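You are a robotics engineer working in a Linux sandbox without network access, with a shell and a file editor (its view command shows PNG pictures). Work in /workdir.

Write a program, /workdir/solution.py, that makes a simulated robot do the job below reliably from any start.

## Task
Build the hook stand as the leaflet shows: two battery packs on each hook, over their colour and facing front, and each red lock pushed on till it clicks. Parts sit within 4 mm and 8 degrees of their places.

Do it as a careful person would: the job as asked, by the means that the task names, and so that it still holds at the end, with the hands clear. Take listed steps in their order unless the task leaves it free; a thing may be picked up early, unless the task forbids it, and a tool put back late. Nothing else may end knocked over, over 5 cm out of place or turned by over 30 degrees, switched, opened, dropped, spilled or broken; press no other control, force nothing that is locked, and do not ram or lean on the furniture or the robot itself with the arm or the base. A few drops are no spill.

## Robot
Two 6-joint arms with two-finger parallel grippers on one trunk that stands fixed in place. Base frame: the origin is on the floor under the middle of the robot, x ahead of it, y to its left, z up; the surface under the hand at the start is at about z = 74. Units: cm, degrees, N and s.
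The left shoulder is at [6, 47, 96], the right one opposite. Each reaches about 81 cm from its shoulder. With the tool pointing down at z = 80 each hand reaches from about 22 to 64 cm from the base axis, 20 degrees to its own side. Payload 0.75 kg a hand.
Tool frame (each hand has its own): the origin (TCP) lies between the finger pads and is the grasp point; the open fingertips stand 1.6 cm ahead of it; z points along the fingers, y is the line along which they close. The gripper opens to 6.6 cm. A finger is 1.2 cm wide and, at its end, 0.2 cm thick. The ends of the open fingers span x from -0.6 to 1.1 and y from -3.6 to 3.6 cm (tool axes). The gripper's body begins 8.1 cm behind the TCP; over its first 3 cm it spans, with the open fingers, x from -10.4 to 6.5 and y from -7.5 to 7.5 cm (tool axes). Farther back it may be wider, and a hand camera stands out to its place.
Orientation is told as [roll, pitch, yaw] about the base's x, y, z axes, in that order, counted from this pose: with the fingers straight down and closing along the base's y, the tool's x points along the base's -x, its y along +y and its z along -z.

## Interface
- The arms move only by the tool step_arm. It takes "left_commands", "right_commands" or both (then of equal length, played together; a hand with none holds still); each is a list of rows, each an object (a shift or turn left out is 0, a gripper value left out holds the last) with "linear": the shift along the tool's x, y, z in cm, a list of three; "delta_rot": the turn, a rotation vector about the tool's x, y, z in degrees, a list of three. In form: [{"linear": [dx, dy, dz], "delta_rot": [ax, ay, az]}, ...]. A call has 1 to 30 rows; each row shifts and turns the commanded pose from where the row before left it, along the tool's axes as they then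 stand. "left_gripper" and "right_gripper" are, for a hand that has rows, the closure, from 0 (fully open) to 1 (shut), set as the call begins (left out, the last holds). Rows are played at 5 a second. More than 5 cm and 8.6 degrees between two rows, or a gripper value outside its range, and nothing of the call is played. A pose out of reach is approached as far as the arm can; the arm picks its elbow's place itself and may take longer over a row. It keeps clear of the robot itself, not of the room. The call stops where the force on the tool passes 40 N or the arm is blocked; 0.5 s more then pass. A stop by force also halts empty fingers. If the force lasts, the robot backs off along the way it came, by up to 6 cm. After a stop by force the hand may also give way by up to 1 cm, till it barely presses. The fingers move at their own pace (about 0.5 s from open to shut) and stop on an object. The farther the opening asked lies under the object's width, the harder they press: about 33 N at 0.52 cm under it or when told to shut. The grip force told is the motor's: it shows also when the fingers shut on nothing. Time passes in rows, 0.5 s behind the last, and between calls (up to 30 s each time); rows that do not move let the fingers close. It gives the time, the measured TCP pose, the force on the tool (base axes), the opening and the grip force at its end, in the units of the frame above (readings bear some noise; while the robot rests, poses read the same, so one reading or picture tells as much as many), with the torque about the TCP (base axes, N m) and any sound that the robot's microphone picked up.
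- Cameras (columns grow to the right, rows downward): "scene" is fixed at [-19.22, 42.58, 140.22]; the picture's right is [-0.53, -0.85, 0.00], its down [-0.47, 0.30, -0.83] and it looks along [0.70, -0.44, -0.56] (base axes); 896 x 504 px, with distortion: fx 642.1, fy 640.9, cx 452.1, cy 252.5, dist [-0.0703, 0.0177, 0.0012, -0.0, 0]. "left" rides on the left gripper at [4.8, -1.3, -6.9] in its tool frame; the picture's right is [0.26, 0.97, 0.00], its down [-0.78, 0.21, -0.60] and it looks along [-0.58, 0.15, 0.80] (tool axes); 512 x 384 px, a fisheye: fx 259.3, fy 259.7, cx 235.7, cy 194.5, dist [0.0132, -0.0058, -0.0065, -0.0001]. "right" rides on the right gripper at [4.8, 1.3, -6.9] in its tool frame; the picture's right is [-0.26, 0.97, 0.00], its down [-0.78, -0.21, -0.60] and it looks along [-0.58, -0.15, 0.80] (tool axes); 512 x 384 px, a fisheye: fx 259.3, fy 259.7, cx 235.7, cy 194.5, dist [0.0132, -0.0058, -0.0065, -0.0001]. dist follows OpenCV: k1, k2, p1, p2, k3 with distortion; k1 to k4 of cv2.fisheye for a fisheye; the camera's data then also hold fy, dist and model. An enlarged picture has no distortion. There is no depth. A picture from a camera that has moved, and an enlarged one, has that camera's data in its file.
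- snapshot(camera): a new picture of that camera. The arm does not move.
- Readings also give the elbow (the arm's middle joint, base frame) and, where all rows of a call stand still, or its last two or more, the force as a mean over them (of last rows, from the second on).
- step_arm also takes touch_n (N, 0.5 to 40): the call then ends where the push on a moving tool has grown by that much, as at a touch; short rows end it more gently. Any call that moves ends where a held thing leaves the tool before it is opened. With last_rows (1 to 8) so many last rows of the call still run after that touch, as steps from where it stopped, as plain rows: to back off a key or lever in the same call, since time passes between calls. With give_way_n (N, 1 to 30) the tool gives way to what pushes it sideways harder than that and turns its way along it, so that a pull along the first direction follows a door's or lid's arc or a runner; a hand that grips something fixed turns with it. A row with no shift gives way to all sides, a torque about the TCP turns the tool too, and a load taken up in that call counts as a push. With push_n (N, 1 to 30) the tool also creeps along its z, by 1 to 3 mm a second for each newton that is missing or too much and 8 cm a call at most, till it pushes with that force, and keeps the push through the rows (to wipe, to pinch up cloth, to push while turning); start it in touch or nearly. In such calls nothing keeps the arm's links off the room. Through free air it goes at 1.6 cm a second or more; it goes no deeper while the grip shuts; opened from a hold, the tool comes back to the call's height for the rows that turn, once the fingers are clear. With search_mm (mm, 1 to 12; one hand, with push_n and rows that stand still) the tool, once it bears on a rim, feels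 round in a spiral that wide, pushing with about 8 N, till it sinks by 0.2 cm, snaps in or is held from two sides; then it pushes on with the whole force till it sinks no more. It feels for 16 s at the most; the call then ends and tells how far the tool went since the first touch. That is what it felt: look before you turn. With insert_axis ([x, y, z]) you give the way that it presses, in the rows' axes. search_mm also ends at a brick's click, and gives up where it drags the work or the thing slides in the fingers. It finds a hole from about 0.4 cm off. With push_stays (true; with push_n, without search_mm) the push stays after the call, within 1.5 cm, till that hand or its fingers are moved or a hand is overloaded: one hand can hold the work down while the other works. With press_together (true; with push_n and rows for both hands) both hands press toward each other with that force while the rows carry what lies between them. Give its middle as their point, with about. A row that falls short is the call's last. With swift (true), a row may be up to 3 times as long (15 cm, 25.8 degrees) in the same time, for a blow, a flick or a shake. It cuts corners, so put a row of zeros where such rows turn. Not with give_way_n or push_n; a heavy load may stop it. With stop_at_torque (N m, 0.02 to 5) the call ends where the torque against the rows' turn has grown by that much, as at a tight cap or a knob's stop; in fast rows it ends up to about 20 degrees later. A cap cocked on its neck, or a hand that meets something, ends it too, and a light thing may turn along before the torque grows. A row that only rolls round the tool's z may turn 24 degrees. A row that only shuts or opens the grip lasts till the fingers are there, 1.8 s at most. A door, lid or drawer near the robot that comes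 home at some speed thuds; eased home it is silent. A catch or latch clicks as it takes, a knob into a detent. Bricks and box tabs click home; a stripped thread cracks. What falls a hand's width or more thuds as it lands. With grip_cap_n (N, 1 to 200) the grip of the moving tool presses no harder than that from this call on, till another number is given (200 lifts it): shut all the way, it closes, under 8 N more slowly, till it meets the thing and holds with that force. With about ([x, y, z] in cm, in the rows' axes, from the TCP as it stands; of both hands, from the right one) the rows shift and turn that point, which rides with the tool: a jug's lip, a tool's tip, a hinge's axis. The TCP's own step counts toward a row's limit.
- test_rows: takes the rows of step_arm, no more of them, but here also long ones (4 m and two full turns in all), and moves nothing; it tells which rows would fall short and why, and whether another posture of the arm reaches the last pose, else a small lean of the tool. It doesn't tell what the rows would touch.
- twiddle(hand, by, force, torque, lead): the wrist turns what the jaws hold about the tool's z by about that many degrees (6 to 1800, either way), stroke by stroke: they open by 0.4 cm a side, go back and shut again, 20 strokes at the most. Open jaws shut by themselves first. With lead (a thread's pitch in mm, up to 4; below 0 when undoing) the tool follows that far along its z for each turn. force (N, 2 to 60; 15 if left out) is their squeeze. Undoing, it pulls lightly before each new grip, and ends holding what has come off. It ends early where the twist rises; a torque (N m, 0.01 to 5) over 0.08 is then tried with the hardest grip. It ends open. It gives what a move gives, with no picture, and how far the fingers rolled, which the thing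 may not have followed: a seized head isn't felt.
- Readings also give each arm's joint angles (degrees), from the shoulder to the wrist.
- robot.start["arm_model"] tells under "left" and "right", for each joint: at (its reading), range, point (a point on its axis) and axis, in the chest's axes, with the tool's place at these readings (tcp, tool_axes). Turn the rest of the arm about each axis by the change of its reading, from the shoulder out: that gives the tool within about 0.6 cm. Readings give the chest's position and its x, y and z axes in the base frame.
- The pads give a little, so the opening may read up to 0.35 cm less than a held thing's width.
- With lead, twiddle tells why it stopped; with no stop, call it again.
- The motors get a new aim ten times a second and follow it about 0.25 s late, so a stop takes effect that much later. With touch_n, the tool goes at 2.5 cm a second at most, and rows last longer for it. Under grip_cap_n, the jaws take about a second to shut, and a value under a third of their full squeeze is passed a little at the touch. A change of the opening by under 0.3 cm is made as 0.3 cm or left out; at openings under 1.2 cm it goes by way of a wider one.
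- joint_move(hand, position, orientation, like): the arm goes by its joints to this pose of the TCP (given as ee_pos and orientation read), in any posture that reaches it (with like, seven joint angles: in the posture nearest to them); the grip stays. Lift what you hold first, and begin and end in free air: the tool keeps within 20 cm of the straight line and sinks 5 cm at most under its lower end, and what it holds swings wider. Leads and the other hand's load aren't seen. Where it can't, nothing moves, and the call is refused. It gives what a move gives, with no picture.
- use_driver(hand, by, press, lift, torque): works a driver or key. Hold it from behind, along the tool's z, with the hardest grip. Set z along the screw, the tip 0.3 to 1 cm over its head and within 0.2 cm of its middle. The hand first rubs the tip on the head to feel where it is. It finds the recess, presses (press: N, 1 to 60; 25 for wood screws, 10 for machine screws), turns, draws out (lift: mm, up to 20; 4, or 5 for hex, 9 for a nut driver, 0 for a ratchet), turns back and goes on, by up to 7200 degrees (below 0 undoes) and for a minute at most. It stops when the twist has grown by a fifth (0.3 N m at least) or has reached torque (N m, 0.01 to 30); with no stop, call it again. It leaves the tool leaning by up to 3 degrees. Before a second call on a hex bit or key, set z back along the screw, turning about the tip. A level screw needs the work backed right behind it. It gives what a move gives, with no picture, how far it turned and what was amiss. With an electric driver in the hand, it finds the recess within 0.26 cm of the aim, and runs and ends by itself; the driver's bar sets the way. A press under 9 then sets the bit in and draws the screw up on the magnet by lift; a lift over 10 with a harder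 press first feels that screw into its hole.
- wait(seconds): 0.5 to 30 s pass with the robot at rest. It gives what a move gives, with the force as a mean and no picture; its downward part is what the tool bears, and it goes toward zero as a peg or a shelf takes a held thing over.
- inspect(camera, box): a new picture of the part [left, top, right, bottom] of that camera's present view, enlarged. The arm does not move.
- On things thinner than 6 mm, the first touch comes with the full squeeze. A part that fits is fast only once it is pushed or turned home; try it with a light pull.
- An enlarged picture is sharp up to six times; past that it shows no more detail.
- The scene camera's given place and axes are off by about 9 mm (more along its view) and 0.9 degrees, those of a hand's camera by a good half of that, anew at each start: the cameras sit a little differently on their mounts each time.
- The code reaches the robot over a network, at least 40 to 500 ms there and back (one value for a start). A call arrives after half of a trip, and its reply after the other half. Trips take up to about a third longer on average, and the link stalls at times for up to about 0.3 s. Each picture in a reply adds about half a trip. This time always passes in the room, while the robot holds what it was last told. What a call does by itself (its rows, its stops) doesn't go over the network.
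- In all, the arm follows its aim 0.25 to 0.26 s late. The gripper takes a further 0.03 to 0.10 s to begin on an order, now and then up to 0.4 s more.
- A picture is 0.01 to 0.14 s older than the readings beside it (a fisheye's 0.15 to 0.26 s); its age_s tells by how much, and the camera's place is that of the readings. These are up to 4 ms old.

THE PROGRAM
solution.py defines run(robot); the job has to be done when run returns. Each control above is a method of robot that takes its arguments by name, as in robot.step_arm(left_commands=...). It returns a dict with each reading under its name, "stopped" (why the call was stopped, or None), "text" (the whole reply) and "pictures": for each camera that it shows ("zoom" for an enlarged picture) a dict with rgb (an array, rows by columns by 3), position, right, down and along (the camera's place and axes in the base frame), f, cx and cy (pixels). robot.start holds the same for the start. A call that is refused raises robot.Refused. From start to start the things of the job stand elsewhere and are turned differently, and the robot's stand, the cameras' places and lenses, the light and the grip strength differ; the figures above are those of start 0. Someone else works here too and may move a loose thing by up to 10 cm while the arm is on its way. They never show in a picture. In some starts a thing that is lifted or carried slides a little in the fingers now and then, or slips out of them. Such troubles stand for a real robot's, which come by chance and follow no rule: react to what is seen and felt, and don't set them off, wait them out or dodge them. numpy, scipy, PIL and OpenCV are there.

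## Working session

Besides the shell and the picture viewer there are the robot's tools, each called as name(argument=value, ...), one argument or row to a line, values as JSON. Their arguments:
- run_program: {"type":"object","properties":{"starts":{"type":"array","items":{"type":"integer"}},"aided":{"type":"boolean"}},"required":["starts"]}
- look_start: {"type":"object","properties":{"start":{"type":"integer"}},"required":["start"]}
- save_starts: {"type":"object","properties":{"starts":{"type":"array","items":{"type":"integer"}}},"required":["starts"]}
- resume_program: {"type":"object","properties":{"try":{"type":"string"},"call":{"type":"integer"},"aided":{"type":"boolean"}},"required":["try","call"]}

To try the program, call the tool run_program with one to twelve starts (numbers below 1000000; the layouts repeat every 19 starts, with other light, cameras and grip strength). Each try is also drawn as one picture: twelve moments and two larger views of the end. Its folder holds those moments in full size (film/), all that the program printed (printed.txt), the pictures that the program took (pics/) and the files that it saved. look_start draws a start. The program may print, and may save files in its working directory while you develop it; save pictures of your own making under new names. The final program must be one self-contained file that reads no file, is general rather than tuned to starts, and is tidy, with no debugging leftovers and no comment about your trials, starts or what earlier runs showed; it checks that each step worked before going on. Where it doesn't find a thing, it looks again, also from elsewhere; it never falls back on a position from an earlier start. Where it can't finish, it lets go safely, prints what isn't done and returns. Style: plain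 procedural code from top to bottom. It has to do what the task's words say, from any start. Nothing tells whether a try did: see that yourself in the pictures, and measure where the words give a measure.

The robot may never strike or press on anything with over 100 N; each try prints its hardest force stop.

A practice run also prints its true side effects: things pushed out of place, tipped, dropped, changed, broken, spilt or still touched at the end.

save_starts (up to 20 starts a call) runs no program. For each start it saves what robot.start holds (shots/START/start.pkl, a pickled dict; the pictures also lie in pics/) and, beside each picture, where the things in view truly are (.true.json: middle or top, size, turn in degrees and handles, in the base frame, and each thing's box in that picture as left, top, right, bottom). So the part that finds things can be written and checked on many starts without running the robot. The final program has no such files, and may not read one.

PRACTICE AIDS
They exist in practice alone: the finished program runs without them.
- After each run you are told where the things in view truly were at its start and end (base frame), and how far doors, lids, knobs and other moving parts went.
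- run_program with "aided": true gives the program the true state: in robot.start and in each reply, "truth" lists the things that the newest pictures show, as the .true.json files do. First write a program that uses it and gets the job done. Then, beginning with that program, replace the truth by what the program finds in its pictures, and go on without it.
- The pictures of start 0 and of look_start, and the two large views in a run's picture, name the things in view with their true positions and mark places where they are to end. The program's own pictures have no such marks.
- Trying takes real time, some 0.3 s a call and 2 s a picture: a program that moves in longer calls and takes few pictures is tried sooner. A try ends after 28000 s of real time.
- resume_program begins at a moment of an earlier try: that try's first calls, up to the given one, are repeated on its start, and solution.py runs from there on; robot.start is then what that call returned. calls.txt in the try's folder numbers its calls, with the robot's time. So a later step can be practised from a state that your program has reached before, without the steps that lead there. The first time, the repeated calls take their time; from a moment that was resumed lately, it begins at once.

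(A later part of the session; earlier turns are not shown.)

```bash
cd /workdir/runs; grep -h -B1 "^found" 02[1-3]_start*/log.txt mock_start*/log.txt | grep -v "^--" | paste - - | sed -E 's/ +/ /g; s/\[c[0-9]+.*//; s/array//' | awk '{print}' | cut -c1-215; cat /tmp/t9.py | head -40
```

```text
 identify crossbar 6.2 0.95 6.7 0.91 ev 0.54 [179.65 -0.94 -0.83 -20.07 -5.49 2.62]	found crossbar on kit at [35.83 4.48 75.94] x [ 1. -0. -0.] z [-0. 0. -1.] ('err', ([ 0.03, -0.02, -0.36]), -90.0, 0) 
 identify crossbar 7.7 0.92 7.7 0.92 ev 0.64 [179.54 -0.89 -0.32 -20.03 -5.51 2.63]	found crossbar on kit at [35.84 4.36 76.05] x [ 1. -0. -0.] z [-0. -0. -1.] ('err', ([ 0.04, -0.14, -0.25]), -90.0, 0) 
 identify crossbar 7.1 0.89 7.1 0.89 ev 0.65 [179.54 -0.95 -0.41 -20.01 -5.56 2.6 ]	found crossbar on kit at [35.84 4.29 76.05] x [ 1. -0. -0.] z [-0. -0. -1.] ('err', ([ 0.04, -0.21, -0.25]), -90.0, 0) 
 identify crossbar 6.4 0.87 6.9 0.88 ev 0.64 [ -0.89 -179.71 0.58 -20.01 -5.58 2.59]	found crossbar on kit at [35.83 4.27 76.06] x [-1. 0. 0.] z [-0. -0. -1.] ('err', ([ 0.03, -0.23, -0.24]), -90.0, 0) 
 identify crossbar 7.5 0.91 7.6 0.92 ev 0.64 [ -0.81 -179.3 0.64 -20.02 -5.52 2.62]	found crossbar on kit at [35.81 4.37 76.11] x [-1. 0. 0.] z [-0. -0. -1.] ('err', ([ 0.01, -0.13, -0.19]), -90.0, 0) 
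 identify crossbar 7.5 0.92 7.5 0.92 ev 0.64 [ -0.87 -179.35 0.78 -20.02 -5.51 2.61]	found crossbar on kit at [35.8 4.36 76.13] x [-1. 0. 0.] z [-0. -0. -1.] ('err', ([-0. , -0.14, -0.17]), -90.0, 0) 
 identify crossbar 7.5 0.92 7.5 0.92 ev 0.64 [ -0.82 -179.34 0.57 -20.03 -5.54 2.61]	found crossbar on kit at [35.8 4.4 76.08] x [-1. 0. 0.] z [-0. -0. -1.] ('err', ([ 0. , -0.1 , -0.22]), -90.0, 0) 
 identify crossbar 9.2 0.95 9.3 0.95 ev 0.75 [-179.88 -4.72 0.72 -22.08 -10.81 2.63]	found crossbar on kit at [ 38.09 -15.51 75.99] x [ 1. 0.1 -0. ] z [-0. -0. -1.] ('err', ([-0.61, 0.29, -0.31]), 93.0, 0) 
 identify crossbar 8.5 0.94 8.5 0.94 ev 0.76 [179.66 4.63 -0.03 -22.09 -10.76 2.56]	found crossbar on kit at [ 38.08 -15.43 75.94] x [ 1. 0.1 -0. ] z [-0. -0. -1.] ('err', ([-0.62, 0.37, -0.36]), 93.0, 0) 
 identify crossbar 7.6 0.93 8.2 0.94 ev 0.75 [179.67 4.6 0.25 -22.09 -10.75 2.53]	found crossbar on kit at [ 38.07 -15.39 75.93] x [ 1. 0.1 -0. ] z [-0. -0. -1.] ('err', ([-0.63, 0.41, -0.37]), 93.0, 0) 
 identify crossbar 7.9 0.93 8.3 0.94 ev 0.75 [179.72 4.67 0.3 -22.1 -10.73 2.52]	found crossbar on kit at [ 38.06 -15.36 75.92] x [ 1. 0.1 -0. ] z [-0. -0. -1.] ('err', ([-0.64, 0.44, -0.38]), 93.0, 0) 
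 identify crossbar 7.6 0.93 8.5 0.94 ev 0.76 [ -4.6 179.83 -0.49 -22.09 -10.73 2.51]	found crossbar on kit at [ 38.05 -15.33 75.93] x [-1. -0.1 0. ] z [-0. -0. -1.] ('err', ([-0.65, 0.47, -0.37]), 93.0, 0) 
 identify crossbar 8.2 0.94 8.2 0.94 ev 0.76 [ 4.55 -179.79 0.54 -22.08 -10.74 2.48]	found crossbar on kit at [ 38.04 -15.34 75.94] x [-1. -0.1 0. ] z [-0. -0. -1.] ('err', ([-0.66, 0.46, -0.36]), 93.0, 0) 
 identify crossbar 8.3 0.94 8.3 0.94 ev 0.76 [ -4.59 179.73 -0.42 -22.1 -10.72 2.51]	found crossbar on kit at [ 38.02 -15.29 75.94] x [-1. -0.1 -0. ] z [ 0. -0. -1.] ('err', ([-0.68, 0.51, -0.36]), 93.0, 0) 
 identify crossbar 8.5 0.95 8.5 0.95 ev 0.83 [ 0. -2.07 -0.04 -20.16 0.04 0. ]	found crossbar on kit at [40.51 4.95 76.34] x [1. 0. 0.] z [-0. 0. 1.] ('err', ([-0.29, -0.05, 0.04]), -90.0, 0) 
 identify hook 2 8.1 0.77 8.1 0.77 ev 0.79 [ 74.41 31.87 -144.11 -32.3 -50.96 23.05]	found hook 2 on right at [ 31.56 -45.32 100.51] x [-0.6 -0.1 -0.8] z [-0.7 -0.4 0.5] ('err', ([-0.14, 0.18, 0.11]), 113.0, 33) 
 identify hook 2 4.4 0.66 10.0 0.87 ev 0.70 [ 49.63 60.58 -136.92 -33.4 -50.33 23.69]	found hook 2 on right at [ 30.87 -44.2 100.61] x [-0.7 -0.1 -0.7] z [-0.4 -0.8 0.5] ('err', ([-0.13, 0.2 , 0.01]), 131.0, 46) 
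 identify lock 1 7.5 0.99 7.5 0.99 ev 0.99 [ 60.09 -98.98 -81.3 -7.82 15.09 1.52]	found lock 1 on kit at [52.34 20.22 76.22] x [-0.5 -0.9 0. ] z [-0.9 0.4 -0.2] ('err', ([-0.66, 0.22, -0.18]), -28.0, 90) 
 identify lock 1 7.4 0.99 7.4 0.99 ev 0.98 [ 60.41 -97.49 -82.22 -7.84 15.11 1.53]	found lock 1 on kit at [52.32 20.25 76.24] x [-0.4 -0.9 -0. ] z [-0.9 0.4 -0.2] ('err', ([-0.68, 0.25, -0.16]), -28.0, 90) 
 identify lock 1 7.1 0.97 7.1 0.97 ev 0.98 [ 60.22 -97.4 -82.31 -7.85 15.12 1.53]	found lock 1 on kit at [52.32 20.25 76.24] x [-0.4 -0.9 -0. ] z [-0.9 0.4 -0.2] ('err', ([-0.68, 0.25, -0.16]), -28.0, 90) 
 identify lock 1 7.3 0.98 7.3 0.98 ev 0.98 [ 60.08 -97.31 -82.38 -7.85 15.12 1.53]	found lock 1 on kit at [52.32 20.25 76.24] x [-0.4 -0.9 -0. ] z [-0.9 0.4 -0.2] ('err', ([-0.68, 0.25, -0.16]), -28.0, 90) 
 identify lock 1 7.3 0.98 7.4 0.98 ev 0.98 [ -26.85 44.91 -110.3 -7.85 15.12 1.52]	found lock 1 on kit at [52.33 20.25 76.24] x [-0.5 -0.9 -0. ] z [ 0.6 -0.3 0.7] ('err', ([-0.67, 0.25, -0.16]), -28.0, 90) 
 identify lock 1 7.3 0.98 7.3 0.98 ev 0.98 [ -31.32 51.8 -107.86 -7.85 15.13 1.53]	found lock 1 on kit at [52.34 20.25 76.24] x [-0.4 -0.9 -0. ] z [ 0.7 -0.4 0.6] ('err', ([-0.66, 0.25, -0.16]), -28.0, 90) 
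 identify crossbar 9.1 0.92 9.2 0.92 ev 0.91 [ -8.61 -104.27 -9.25 -26.01 -8.71 0.22]	found crossbar on kit at [ 33.33 -18.7 74.56] x [-0.2 0. 1. ] z [-1. 0.2 -0.2] ('err', ([-0.17, -0.2 , -0.24]), -101.0, 100) 
 identify green pack 2 8.5 0.93 8.5 0.93 ev 0.95 [-83.28 -64.69 -93.53 -15.43 9.42 1.2 ]	found green pack 2 on kit at [45.43 -1.29 76.09] x [-0.2 0.1 1. ] z [0.4 0.9 0. ] ('err', ([ 0.03, -0.69, 0.09]), 156.0, 90) 
 identify green pack 2 8.9 0.94 8.9 0.94 ev 0.94 [-57.1 73.23 43.67 -15.41 9.43 1.17]	found green pack 2 on kit at [45.45 -1.26 76.06] x [-0.2 0.1 1. ] z [0.4 0.9 0. ] ('err', ([ 0.05, -0.66, 0.06]), 156.0, 90) 
 identify green pack 2 8.2 0.96 8.2 0.96 ev 0.95 [-82.92 -65.42 -94.3 -15.42 9.45 1.18]	found green pack 2 on kit at [45.44 -1.22 76.03] x [-0.2 0.1 1. ] z [0.4 0.9 0. ] ('err', ([ 0.04, -0.62, 0.03]), 156.0, 90) 
 identify green pack 2 7.7 0.91 7.8 0.91 ev 0.93 [-56.71 73.54 44.39 -15.43 9.44 1.13]	found green pack 2 on kit at [45.43 -1.23 76.01] x [-0.1 0.1 1. ] z [0.4 0.9 0. ] ('err', ([ 0.03, -0.63, 0.01]), 156.0, 90) 
 identify green pack 2 7.7 0.90 7.7 0.90 ev 0.94 [-56.75 73.49 44.32 -15.43 9.44 1.14]	found green pack 2 on kit at [45.43 -1.23 76.01] x [-0.1 0.1 1. ] z [0.4 0.9 0. ] ('err', ([ 0.03, -0.63, 0.01]), 156.0, 90) 
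 identify green pack 2 7.6 0.90 7.6 0.90 ev 0.94 [-56.85 73.29 44.19 -15.43 9.45 1.12]	found green pack 2 on kit at [45.44 -1.21 75.99] x [-0.1 0.1 1. ] z [0.4 0.9 0. ] ('err', ([ 0.04, -0.61, -0.01]), 156.0, 90) 
 identify crossbar 8.3 0.94 8.8 0.96 ev 0.89 [-126.55 9.35 115.43 -26.01 7.75 0.09]	found crossbar on kit at [33.55 3.04 74.74] x [ 0.1 0. -1. ] z [-1. 0.2 -0.1] ('err', ([ 0.15, -0.06, -0.06]), 80.0, 100) 
 identify crossbar 7.9 0.95 8.8 0.95 ev 0.78 [ 11.3 178.89 0.29 -24.4 -8.54 2.91]	found crossbar on kit at [42.02 -3.3 76.11] x [-1. 0.1 -0. ] z [ 0. 0. -1.] ('err', ([ 0.42, 0.2 , -0.19]), -97.0, 0) 
 identify crossbar 8.1 0.91 8.1 0.91 ev 0.75 [ 11.46 178.35 0.05 -24.43 -8.52 2.79]	found crossbar on kit at [42.28 -3.08 75.96] x [-1. 0.1 -0. ] z [ 0. -0. -1.] ('err', ([ 0.68, 0.42, -0.34]), -97.0, 0) 
 identify crossbar 8.2 0.90 8.4 0.91 ev 0.76 [179.53 -11.47 2.03 -24.38 -8.48 2.74]	found crossbar on kit at [42.31 -3.02 75.92] x [ 1. -0.1 0. ] z [ 0. -0. -1.] ('err', ([ 0.71, 0.48, -0.38]), -97.0, 0) 
 identify crossbar 8.6 0.91 8.6 0.91 ev 0.78 [179.59 -11.42 2.26 -24.37 -8.48 2.71]	found crossbar on kit at [42.33 -2.98 75.87] x [ 1. -0.1 0. ] z [ 0. -0. -1.] ('err', ([ 0.73, 0.52, -0.43]), -97.0, 0) 
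 identify crossbar 8.5 0.91 8.5 0.91 ev 0.78 [179.59 -11.41 2.28 -24.38 -8.47 2.71]	found crossbar on kit at [42.34 -2.95 75.85] x [ 1. -0.1 0. ] z [ 0. -0. -1.] ('err', ([ 0.74, 0.55, -0.45]), -97.0, 0) 
 identify crossbar 8.3 0.91 8.3 0.91 ev 0.77 [179.6 -11.39 2.19 -24.36 -8.45 2.68]	found crossbar on kit at [42.34 -2.93 75.83] x [ 1. -0.1 0. ] z [ 0. -0. -1.] ('err', ([ 0.74, 0.57, -0.47]), -97.0, 0) 
 identify crossbar 8.4 0.92 8.5 0.92 ev 0.77 [179.61 -11.4 2.13 -24.37 -8.47 2.67]	found crossbar on kit at [42.34 -2.92 75.81] x [ 1. -0.1 0. ] z [ 0. -0. -1.] ('err', ([ 0.74, 0.58, -0.49]), -97.0, 0) 
 identify crossbar 4.9 0.87 4.9 0.87 ev 0.79 [ 0.3 -17.82 -0.31 -19.42 -5.53 0.13]	found crossbar on kit at [35.84 4.45 76.45] x [ 1. -0. 0.3] z [-0.3 0. 1. ] ('err', ([0.04, 0.05, 0.15]), -90.0, 0) 
 identify lock 3 4.8 0.98 4.8 0.98 ev 0.94 [179.21 0.69 -0.48 -9.18 -3.54 15.39]	found lock 3 on hook 3 at [46.62 6.64 90.48] x [ 1. 0. -0.] z [-0. -0. -1.] ('err', ([0.02, 0.14, 0.28]), -90.0, 90) 
 identify lock 4 4.6 0.98 4.6 0.98 ev 0.95 [ -3.87 0.83 0.03 -9.4 -10.96 15.39]	found lock 4 on hook 4 at [46.44 -0.78 90.47] x [ 1. 0. -0.] z [0. 0.1 1. ] ('err', ([-0.26, -7.18, 0.27]), -90.0, 90) 
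 identify hook 4 0.4 0.92 0.4 0.93 ev 0.11 [ 37.82 60.94 -46.41 18.01 8.11 4.16]	found hook 4 on kit at [72.26 20.21 82.81] x [ 0.3 -0.2 -0.9] z [ 0.5 -0.8 0.4] ('err', ([20.36, -0.29, -8.09]), -87.0, 90) 
 identify lock 4 1.2 0.70 1.6 0.77 ev 0.97 [ 8.52 -2.33 -177.49 -3.14 -10.91 1.69]	found lock 4 on kit at [52.74 -0.67 76.79] x [1. 0. 0.1] z [-0.1 0. 1. ] ('err', ([ 4.74, -6.27, -13.41]), -87.0, 90) 
 identify hook 4 0.9 0.76 0.9 0.76 ev 0.81 [-51.23 44.65 -77.08 2.98 -12.33 1.52]	found hook 4 on kit at [57.65 1.9 76.04] x [ 0.1 -1. 0. ] z [0.9 0.1 0.5] ('err', ([ 4.45, 3.6 , -14.86]), -87.0, 90) 
 identify hook 4 0.3 0.80 0.3 0.80 ev -0.05 [-35.61 76.55 6.05 18.47 9.7 3.79]	found hook 4 on kit at [72.39 20.64 82.67] x [ 0.3 -0.3 -0.9] z [0.9 0.5 0.1] ('err', ([20.49, 0.14, -8.23]), -87.0, 90) 
 identify hook 4 0.4 0.69 0.5 0.74 ev 0.19 [-37.76 78.05 5.94 18.43 9.61 3.48]	found hook 4 on kit at [72.47 20.66 82.37] x [ 0.2 -0.3 -0.9] z [0.9 0.5 0.1] ('err', ([20.57, 0.16, -8.53]), -87.0, 90) 
 identify hook 4 0.5 0.69 0.7 0.79 ev 0.66 [ 42.27 59.83 -46.26 18.28 8.45 3.61]	found hook 4 on kit at [72.55 20.44 82.29] x [ 0.3 -0.2 -0.9] z [ 0.4 -0.8 0.3] ('err', ([20.65, -0.06, -8.61]), -87.0, 90) 
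 identify crossbar 6.5 0.95 6.6 0.95 ev 0.84 [ 0.49 -0.22 -177.07 -22.12 -10.86 0.05]	found crossbar on kit at [ 37.95 -15.58 76.44] x [-1. -0.1 0. ] z [0. 0. 1.] ('err', ([-0.75, 0.22, 0.14]), 93.0, 0) 
 identify teal pack 1 4.5 0.96 4.5 0.96 ev 0.75 [ -5.57 0.53 -179.89 -7.25 22.2 4.74]	found teal pack 1 on kit at [52.66 17.54 79.63] x [-1. -0. 0.1] z [ 0.1 -0. 1. ] ('err', ([-0.94, 0.34, 0.13]), -90.0, 4) 
 identify lock 1 1.4 0.83 1.4 0.83 ev 0.93 [ 70.63 46.06 6.18 -25.43 -27.11 0.4 ]	found lock 1 on kit at [ 34.94 -31.86 75.32] x [-0.7 -0.5 0.5] z [ 0.6 -0.8 0.1] ('err', ([-12.46, 1.14, -0.38]), -90.0, 90) 
 identify crossbar 6.3 0.94 6.5 0.95 ev 0.98 [-142.1 11.49 96.59 -26.03 -8.82 0.59]	found crossbar on kit at [ 33.26 -18.85 74.85] x [ 0.4 -0. -0.9] z [-0.9 0.2 -0.4] ('err', ([-0.24, -0.35, 0.05]), -101.0, 100) 
 identify green pack 2 4.2 0.99 4.2 0.99 ev 0.89 [ 0.21 -0.17 -178.92 3.5 22.32 4.76]	found green pack 2 on kit at [64.64 11.27 79.59] x [1. 0. 0.] z [-0. 0. 1.] ('err', ([ 0.34, -1.03, 0.09]), -89.0, 0) 
 identify green pack 2 4.2 0.99 4.2 0.99 ev 0.88 [-0.17 -0.26 1.08 3.47 22.34 4.8 ]	found green pack 2 on kit at [64.64 11.28 79.64] x [1. 0. 0.] z [-0. 0. 1.] ('err', ([ 0.34, -1.02, 0.14]), -89.0, 0) 
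 identify green pack 2 4.5 0.98 4.6 0.98 ev 0.94 [ 0.05 -0.15 0.77 3.51 22.4 4.75]	found green pack 2 on kit at [64.68 11.36 79.61] x [ 1. -0. 0.] z [-0. -0. 1.] ('err', ([ 0.38, -1.04, 0.11]), -89.0, 0) 
 identify green pack 2 4.4 0.98 4.6 0.98 ev 0.94 [ 0.36 0.05 -179.22 3.51 22.4 4.76]	found green pack 2 on kit at [64.7 11.35 79.61] x [ 1. -0. 0.] z [-0. -0. 1.] ('err', ([ 0.4 , -1.05, 0.11]), -89.0, 0) 
 identify green pack 2 4.4 0.98 4.5 0.98 ev 0.94 [ 0.29 0.06 -179.52 3.51 22.42 4.75]	found green pack 2 on kit at [64.7 11.37 79.6 ] x [ 1. -0. -0.] z [ 0. -0. 1.] ('err', ([ 0.4 , -1.03, 0.1 ]), -89.0, 0) 
 identify green pack 2 4.6 0.98 4.6 0.98 ev 0.94 [ 0. 0.07 0.22 3.5 22.44 4.76]	found green pack 2 on kit at [64.71 11.38 79.62] x [ 1. -0. -0.] z [ 0. -0. 1.] ('err', ([ 0.41, -1.02, 0.12]), -89.0, 0) 
 identify green pack 2 4.3 0.99 4.3 0.99 ev 0.89 [ -0.25 0.18 -179.32 3.48 22.45 4.74]	found green pack 2 on kit at [64.69 11.35 79.62] x [ 1. -0. 0.] z [-0. -0. 1.] ('err', ([ 0.39, -1.15, 0.12]), -89.0, 0) 
 identify green pack 2 4.3 0.99 4.3 0.99 ev 0.89 [ 0.03 0. -179.18 3.46 22.47 4.8 ]	found green pack 2 on kit at [64.66 11.38 79.67] x [ 1. -0. 0.] z [-0. 0. 1.] ('err', ([ 0.36, -1.12, 0.17]), -89.0, 0) 
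 identify green pack 2 4.3 0.99 4.3 0.99 ev 0.89 [ 0.27 0.01 -179.39 3.45 22.51 4.84]	found green pack 2 on kit at [64.67 11.44 79.68] x [ 1. -0. 0.] z [-0. 0. 1.] ('err', ([ 0.37, -1.06, 0.18]), -89.0, 0) 
 identify crossbar 4.7 0.96 4.7 0.96 ev 0.83 [ 1.33 0.35 -178.56 10.47 -9.37 -0.63]	found crossbar on kit at [61.77 -9.27 75.67] x [-1. -0. -0.] z [-0. 0. 1.] ('err', ([0.47, 0.13, 0.17]), -89.0, 0) 
 identify crossbar 6.6 0.88 6.6 0.88 ev 0.85 [-86.73 -99.77 52.58 -11.07 -42.5 22.17]	found crossbar on right at [ 38.71 -42.49 96. ] x [-0.1 1. 0. ] z [-0.8 -0.1 -0.5] ('err', ([0.21, 0.01, 0. ]), -171.0, 123) 
 identify crossbar 6.1 0.91 6.1 0.91 ev 0.88 [-4.14 -1.29 -2.06 -0.93 -0.91 15.74]	found crossbar on kit at [50.32 -0.86 91.86] x [ 1. -0. 0.] z [-0. 0.1 1. ] ('err', ([ 0.52, -0.06, -0.14]), -92.0, 4) 
 identify crossbar 5.2 0.96 5.2 0.96 ev 0.95 [ 0.85 0.17 -175.29 -23.3 -7.7 -0.11]	found crossbar on kit at [37.84 1.79 76.26] x [-1. -0.1 -0. ] z [-0. -0. 1.] ('err', ([ 0.24, -0.51, -0.04]), 95.0, 0) 
 identify lock 4 4.4 0.98 4.4 0.98 ev 0.93 [ -1.13 0.14 -0.19 -9.15 -11.13 15.37]	found lock 4 on hook 4 at [51.66 -1.69 90.12] x [ 1. -0. -0.] z [0. 0. 1.] ('err', ([-0.04, -8.19, -0.08]), -90.0, 90) 
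 identify crossbar 6.5 0.94 6.6 0.94 ev 0.95 [ -0.93 0.15 172.65 -24.24 -8.53 0.02]	found crossbar on kit at [42.19 -3.26 76.38] x [-1. 0.1 -0. ] z [-0. 0. 1.] ('err', ([0.59, 0.24, 0.08]), -97.0, 0) 
 identify hook 4 6.1 0.83 6.1 0.83 ev 0.85 [ 42.53 32.05 -160.13 -36.77 -50.48 28.26]	found hook 4 on right at [ 33.94 -44.48 104.23] x [-0.9 -0.1 -0.5] z [-0.4 -0.4 0.8] ('err', ([ 0.94, 0.32, -0.07]), 105.0, 58) 
 identify green pack 2 4.4 0.97 4.4 0.98 ev 0.96 [ 0.53 0.09 -179.01 3.53 22.35 4.72]	found green pack 2 on kit at [69.33 27.97 79.4 ] x [-1. -0. -0.] z [-0. -0. 1.] ('err', ([ 0.03, 0.67, -0.1 ]), -89.0, 0) 
 identify green pack 2 4.2 0.96 4.2 0.97 ev 0.96 [ 0. -4.1 0.55 3.25 22.14 4.73]	found green pack 2 on kit at [69.06 27.76 79.41] x [-1. -0. -0.1] z [-0.1 -0. 1. ] ('err', ([-0.04, 0.66, -0.09]), -90.0, 4) 
 identify green pack 2 4.2 0.95 4.2 0.95 ev 0.97 [ 5.92 0.8 -179.76 3.29 22.15 4.75]	found green pack 2 on kit at [69.1 27.76 79.41] x [-1. -0. -0.1] z [-0.1 -0. 1. ] ('err', ([-0. , 0.66, -0.09]), -90.0, 3) 
 identify green pack 2 4.9 0.97 4.9 0.97 ev 0.96 [ 6.03 0.15 -179.76 3.26 22.1 4.75]	found green pack 2 on kit at [69.09 27.72 79.4 ] x [-1. -0. -0.1] z [-0.1 -0. 1. ] ('err', ([-0.01, 0.62, -0.1 ]), -90.0, 4) 
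 identify green pack 2 4.9 0.98 4.9 0.98 ev 0.96 [ 4.82 0.36 -179.53 3.32 22.04 4.75]	found green pack 2 on kit at [69.15 27.66 79.41] x [-1. -0. -0.] z [-0. -0. 1.] ('err', ([ 0.05, 0.66, -0.09]), -90.0, 3) 
 identify green pack 2 4.9 0.98 4.9 0.98 ev 0.96 [ -5.56 0.05 179.76 3.29 21.99 4.72]	found green pack 2 on kit at [69.12 27.61 79.4 ] x [-1. -0. -0.1] z [-0.1 -0. 1. ] ('err', ([ 0.02, 0.61, -0.1 ]), -90.0, 3) 
 identify green pack 2 4.5 0.98 4.5 0.98 ev 0.91 [-0.11 -0.1 -0.15 3.52 22.05 4.74]	found green pack 2 on kit at [69.36 27.69 79.38] x [-1. -0. 0.] z [ 0. -0. 1.] ('err', ([ 0.06, 0.69, -0.12]), -90.0, 0) 
 identify green pack 2 3.8 0.98 3.8 0.99 ev 0.76 [ 6.54 -0.07 -179.8 3.27 21.89 4.73]	found green pack 2 on kit at [69.08 27.52 79.39] x [1. 0. 0.1] z [-0.1 -0. 1. ] ('err', ([-0.02, 0.62, -0.11]), -90.0, 4) 
 identify green pack 2 4.1 0.97 4.1 0.97 ev 0.85 [-0.05 0.13 -0.09 3.55 21.9 4.69]	found green pack 2 on kit at [69.39 27.53 79.36] x [-1. -0. 0.] z [ 0. -0. 1.] ('err', ([ 0.09, 0.63, -0.14]), -90.0, 0) 
 identify crossbar 10.3 0.96 10.3 0.96 ev 0.95 [ -0.02 -0.38 -0.01 -20. -0.01 0.01]	found crossbar on kit at [35.81 -5. 76.36] x [ 1. -0. 0.] z [-0. 0. 1.] None 
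 identify crossbar 10.0 0.97 11.1 0.98 ev 0.95 [ -10.9 -179.6 -0.53 -24.23 -8.49 2.82]	found crossbar on kit at [41.59 -3.52 76.1 ] x [-1. 0.1 0. ] z [-0. 0. -1.] None 
 identify crossbar 10.9 0.97 10.9 0.97 ev 0.95 [ -0.04 -0.63 -7.02 -24.21 -8.52 0.01]	found crossbar on kit at [41.59 -3.52 76.34] x [ 1. -0.1 0. ] z [-0. 0. 1.] None 
 identify stand 8.2 0.89 8.2 0.89 ev 0.59 [-0.05 0.01 8. -5.52 1.94 -0.02]	found stand on kit at [56.37 6.39 83.12] x [ 1. 0.1 -0. ] z [0. 0. 1.] None 
 identify hook 2 7.6 0.87 7.6 0.87 ev 0.96 [-0.69 -0.35 7.9 -6.06 5.6 17.08]	found hook 2 on crossbar at [55.72 10.03 90.84] x [1. 0.1 0. ] z [-0. 0. 1.] None 
 identify crossbar 6.3 0.99 6.3 0.99 ev 0.99 [ 8.63 89.54 -8.62 -28.81 -8.19 -0.03]	found crossbar on kit at [ 33.57 -18.5 74.77] x [-0. 0. -1.] z [ 1. -0.2 -0. ] None 
 identify green pack 2 5.0 0.99 5.0 0.99 ev 0.98 [ 32.03 -9.22 145.12 1.4 22.45 4.24]	found green pack 2 on kit at [62.21 12.45 79.03] x [-0.8 0.5 0.4] z [ 0.4 -0.2 0.9] None 
 identify crossbar 5.4 0.90 5.4 0.90 ev 0.94 [-161.43 -1.32 -76.65 9.47 -7.82 1.53]	found crossbar on kit at [61.49 -7.83 75.38] x [0.6 0. 0.8] z [ 0.8 0. -0.6] None 
 identify crossbar 6.8 0.99 6.8 0.99 ev 0.98 [ 0.92 -0.74 -179.14 10.5 -9.34 -0.71]	found crossbar on kit at [61.32 -9.42 75.64] x [-1. -0. -0.] z [-0. 0. 1.] None 
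import sys; sys.path.insert(0,'/tmp')
from t6 import *
C=[('022_start%d'%s,'crossbar',[11,12]) for s in (20,22,27,32,37,24)]+[('022_start%d'%s,'crossbar',[13,14,12]) for s in (20,22,27,32,37)]+[('021_start28','crossbar',[11,12])]
C+=[('022_start27','green pack 2',[391,392]),('022_start27','green pack 2',[393,394,392]),('022_start24','lock 1',[476,477]),('022_start24','lock 1',[478,479,477]),('022_start24','hook 2',[125,126,127]),('022_start24','hook 2',[135,136,137])]
for k,c in enumerate(C):
    if len(sys.argv)<2 or k%2==int(sys.argv[1]): case(*c)
```

```bash
cd /workdir/runs; grep -h "SETBACK" 02[0-3]_start*/log.txt | sed -E 's/\[c.*//; s/(hook|lock) [0-9]/\1/g; s/[a-z]+ pack [12]/pack/; s/(left|right)/H/' | sort | uniq -c | sort -rn | cut -c1-200; grep -c jump 02[0-3]_start*/log.txt | tr '\n' ' '; grep -h "jump" 02[2-3]_start*/log.txt | awk '{print $2}' | sort | uniq -c
```

```text
     21 SETBACK no hand can take the crossbar to its place 
     20 SETBACK the pack jams 
      7 SETBACK the lock is not where it was thought to be 
      7 SETBACK the H arm finds no free way 
      6 SETBACK no hand can take the pack to its place 
      6 SETBACK no hand can take the lock to its place 
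      5 SETBACK the hook is not where it was thought to be 
      5 SETBACK the H arm cannot go straight there 
      4 SETBACK the hook is nowhere to be seen 
      3 SETBACK the lock is nowhere to be seen 
      3 SETBACK the lock does not sit H 
      2 SETBACK the lock has not clicked 
      2 SETBACK the H arm stopped: stopped in row 4 (right hand): the arm was blocked; the commanded pose is now the measured one 
      1 SETBACK the lock does not go onto the hook 
      1 SETBACK the crossbar is not where it was thought to be 
      1 SETBACK the H arm stopped: stopped in row 7 (left hand): the held thing left the tool; the commanded pose is now the measured one 
      1 SETBACK the H arm stopped: stopped in row 5 (right hand): the arm was blocked; the commanded pose is now the measured one 
      1 SETBACK the H arm stopped: stopped in row 5 (left hand): the held thing left the tool; the commanded pose is now the measured one 
      1 SETBACK the H arm stopped: stopped in row 4 (left hand): the held thing left the tool; the commanded pose is now the measured one 
      1 SETBACK the H arm stopped: stopped in row 3 (right hand): the arm was blocked; the commanded pose is now the measured one 
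      1 SETBACK the H arm stopped: stopped in row 3 (left hand): the arm was blocked; the commanded pose is now the measured one 
      1 SETBACK the H arm stopped: stopped in row 20 (left hand): the held thing left the tool; the commanded pose is now the measured one 
      1 SETBACK the H arm stopped: stopped in row 20 (left hand): the force on the tool passed its limit at 53 N (the readings are from after the stop); the commanded pose is now the measured one 
      1 SETBACK the H arm stopped: stopped in row 2 (left hand): the held thing left the tool; the commanded pose is now the measured one 
      1 SETBACK no hand can get at the hook 
020_start21/log.txt:1 020_start24/log.txt:6 020_start30/log.txt:5 020_start33/log.txt:3 020_start34/log.txt:3 020_start36/log.txt:3 021_start20/log.txt:0 021_start22/log.txt:0 021_start27/log.txt:0 021_start28/log.txt:0 021_start32/log.txt:0 021_start37/log.txt:0 022_start20/log.txt:0 022_start22/log.txt:0 022_start24/log.txt:5 022_start27/log.txt:3 022_start32/log.txt:3 022_start37/log.txt:0 023_start39/log.txt:6 023_start41/log.txt:3 023_start46/log.txt:9 023_start47/log.txt:7 023_start48/log.txt:1 023_start56/log.txt:2       5 crossbar
      1 green
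     13 hook
      2 orange
     16 stand
      2 teal
```

```bash
cat /tmp/t2.py; cat /tmp/t20.py | head -40; cd /workdir; rm -rf dev/src_v3; cp -r src dev/src_v3
```

```text
import sys; sys.path.insert(0,'/workdir/src')
from view import *
from view import _plan
LAY={0:(35.8,-5),1:(35.8,10),2:(40.8,0),3:(40.8,-5),4:(35.8,0),5:(40.8,5),7:(35.8,5),8:(40.8,-10),9:(30.8,0),10:(40.8,10),11:(30.8,-5),14:(30.8,-10),15:(30.8,5),18:(45.8,5)}
BAR={1:(35.8,4.4,0),3:(38.7,-15.8,3),4:(31.7,-14.9,7),6:(31.7,-12.1,-9),7:(33.3,-.2,-4),10:(37.6,2.3,5),18:(41.6,-3.5,-7),9:(61.3,-9.4,1)}
def both(w,name,way):
    r=_plan(w,name,way,first_holds(w,name,False))
    if r[0]>12:
        d=_plan(w,name,way,first_holds(w,name,True))
        if d[0]<r[0]: return d[0],d[1],'DARING(%.1f) risk %.1f'%(r[0],d[1][0][1]['risk'])
    return (*r,'')
if __name__=='__main__':
  for L in map(int,sys.argv[2:]):
    w=start_world(Fake); x0,y0=LAY[L]; w['nodes']['kit']['T']=pose((x0+20,y0,74.8)); say('layout',L,LAY[L])
    if L in BAR: bx,by,a=BAR[L]; w['nodes']['crossbar']['T']=inv(where(w,'kit'))@pose((bx,by,74.0 if L==9 else 74.8),(0,0,a))
    for name,(base,goal) in STEPS.items():
        if any(k in name for k in sys.argv[1].split(',')):
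            t=time.time(); way=where(w,base)@way_in(w,name)
            cost,chain,note=both(w,name,way)
            if cost>float(os.environ.get('M',0)): say('  %-14s %.1fs cost %.1f %s %s'%(name,time.time()-t,cost,note,desc(chain)))
        w['nodes'][name].update(parent=base,T=goal)
        if 'click' in sys.argv[1] and 'lock' in name:
            try: plan_click(w,name)
            except Setback as e: say(e)
import sys; sys.path.insert(0,'/workdir/src')
from view import *
D=pickle.load(open('/tmp/f1.pkl','rb'))+pickle.load(open('/tmp/f2.pkl','rb'))
def at(im,y,z): P=box(y,z); return pixels(im,np.c_[(2.8-P[:,0])*10,(4.75-P[:,1])*10][None])[0]
for mode in range(4):
  F=[];Bk=[]
  for d in D:
    im=d['im'].astype(np.float32)/255; t=TINTS[MATERIALS.index(d['name'].split()[0]),:2]
    band=tint(at(im,np.linspace(-2.2,2.2,23),np.linspace(1.75,2.45,5)))[:,:2]@t/(t@t); card=tint(at(im,(-2.4,-2,-1.6,1.6,2,2.4),(3.7,4,4.3)))[:,:2]@t/(t@t)
    c=max(np.median(card),.05)
    f=[band.mean()/c,np.percentile(band,85)/c,np.percentile(band,93)/c,np.percentile(band.reshape(23,5).mean(1),90)/c][mode]
    if c>.45: (F if d['facing']>0 else Bk).append(f)
  say(mode,len(F),np.percentile(F,[0,1,2,5,10,25,50,90]),np.sort(Bk))
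```

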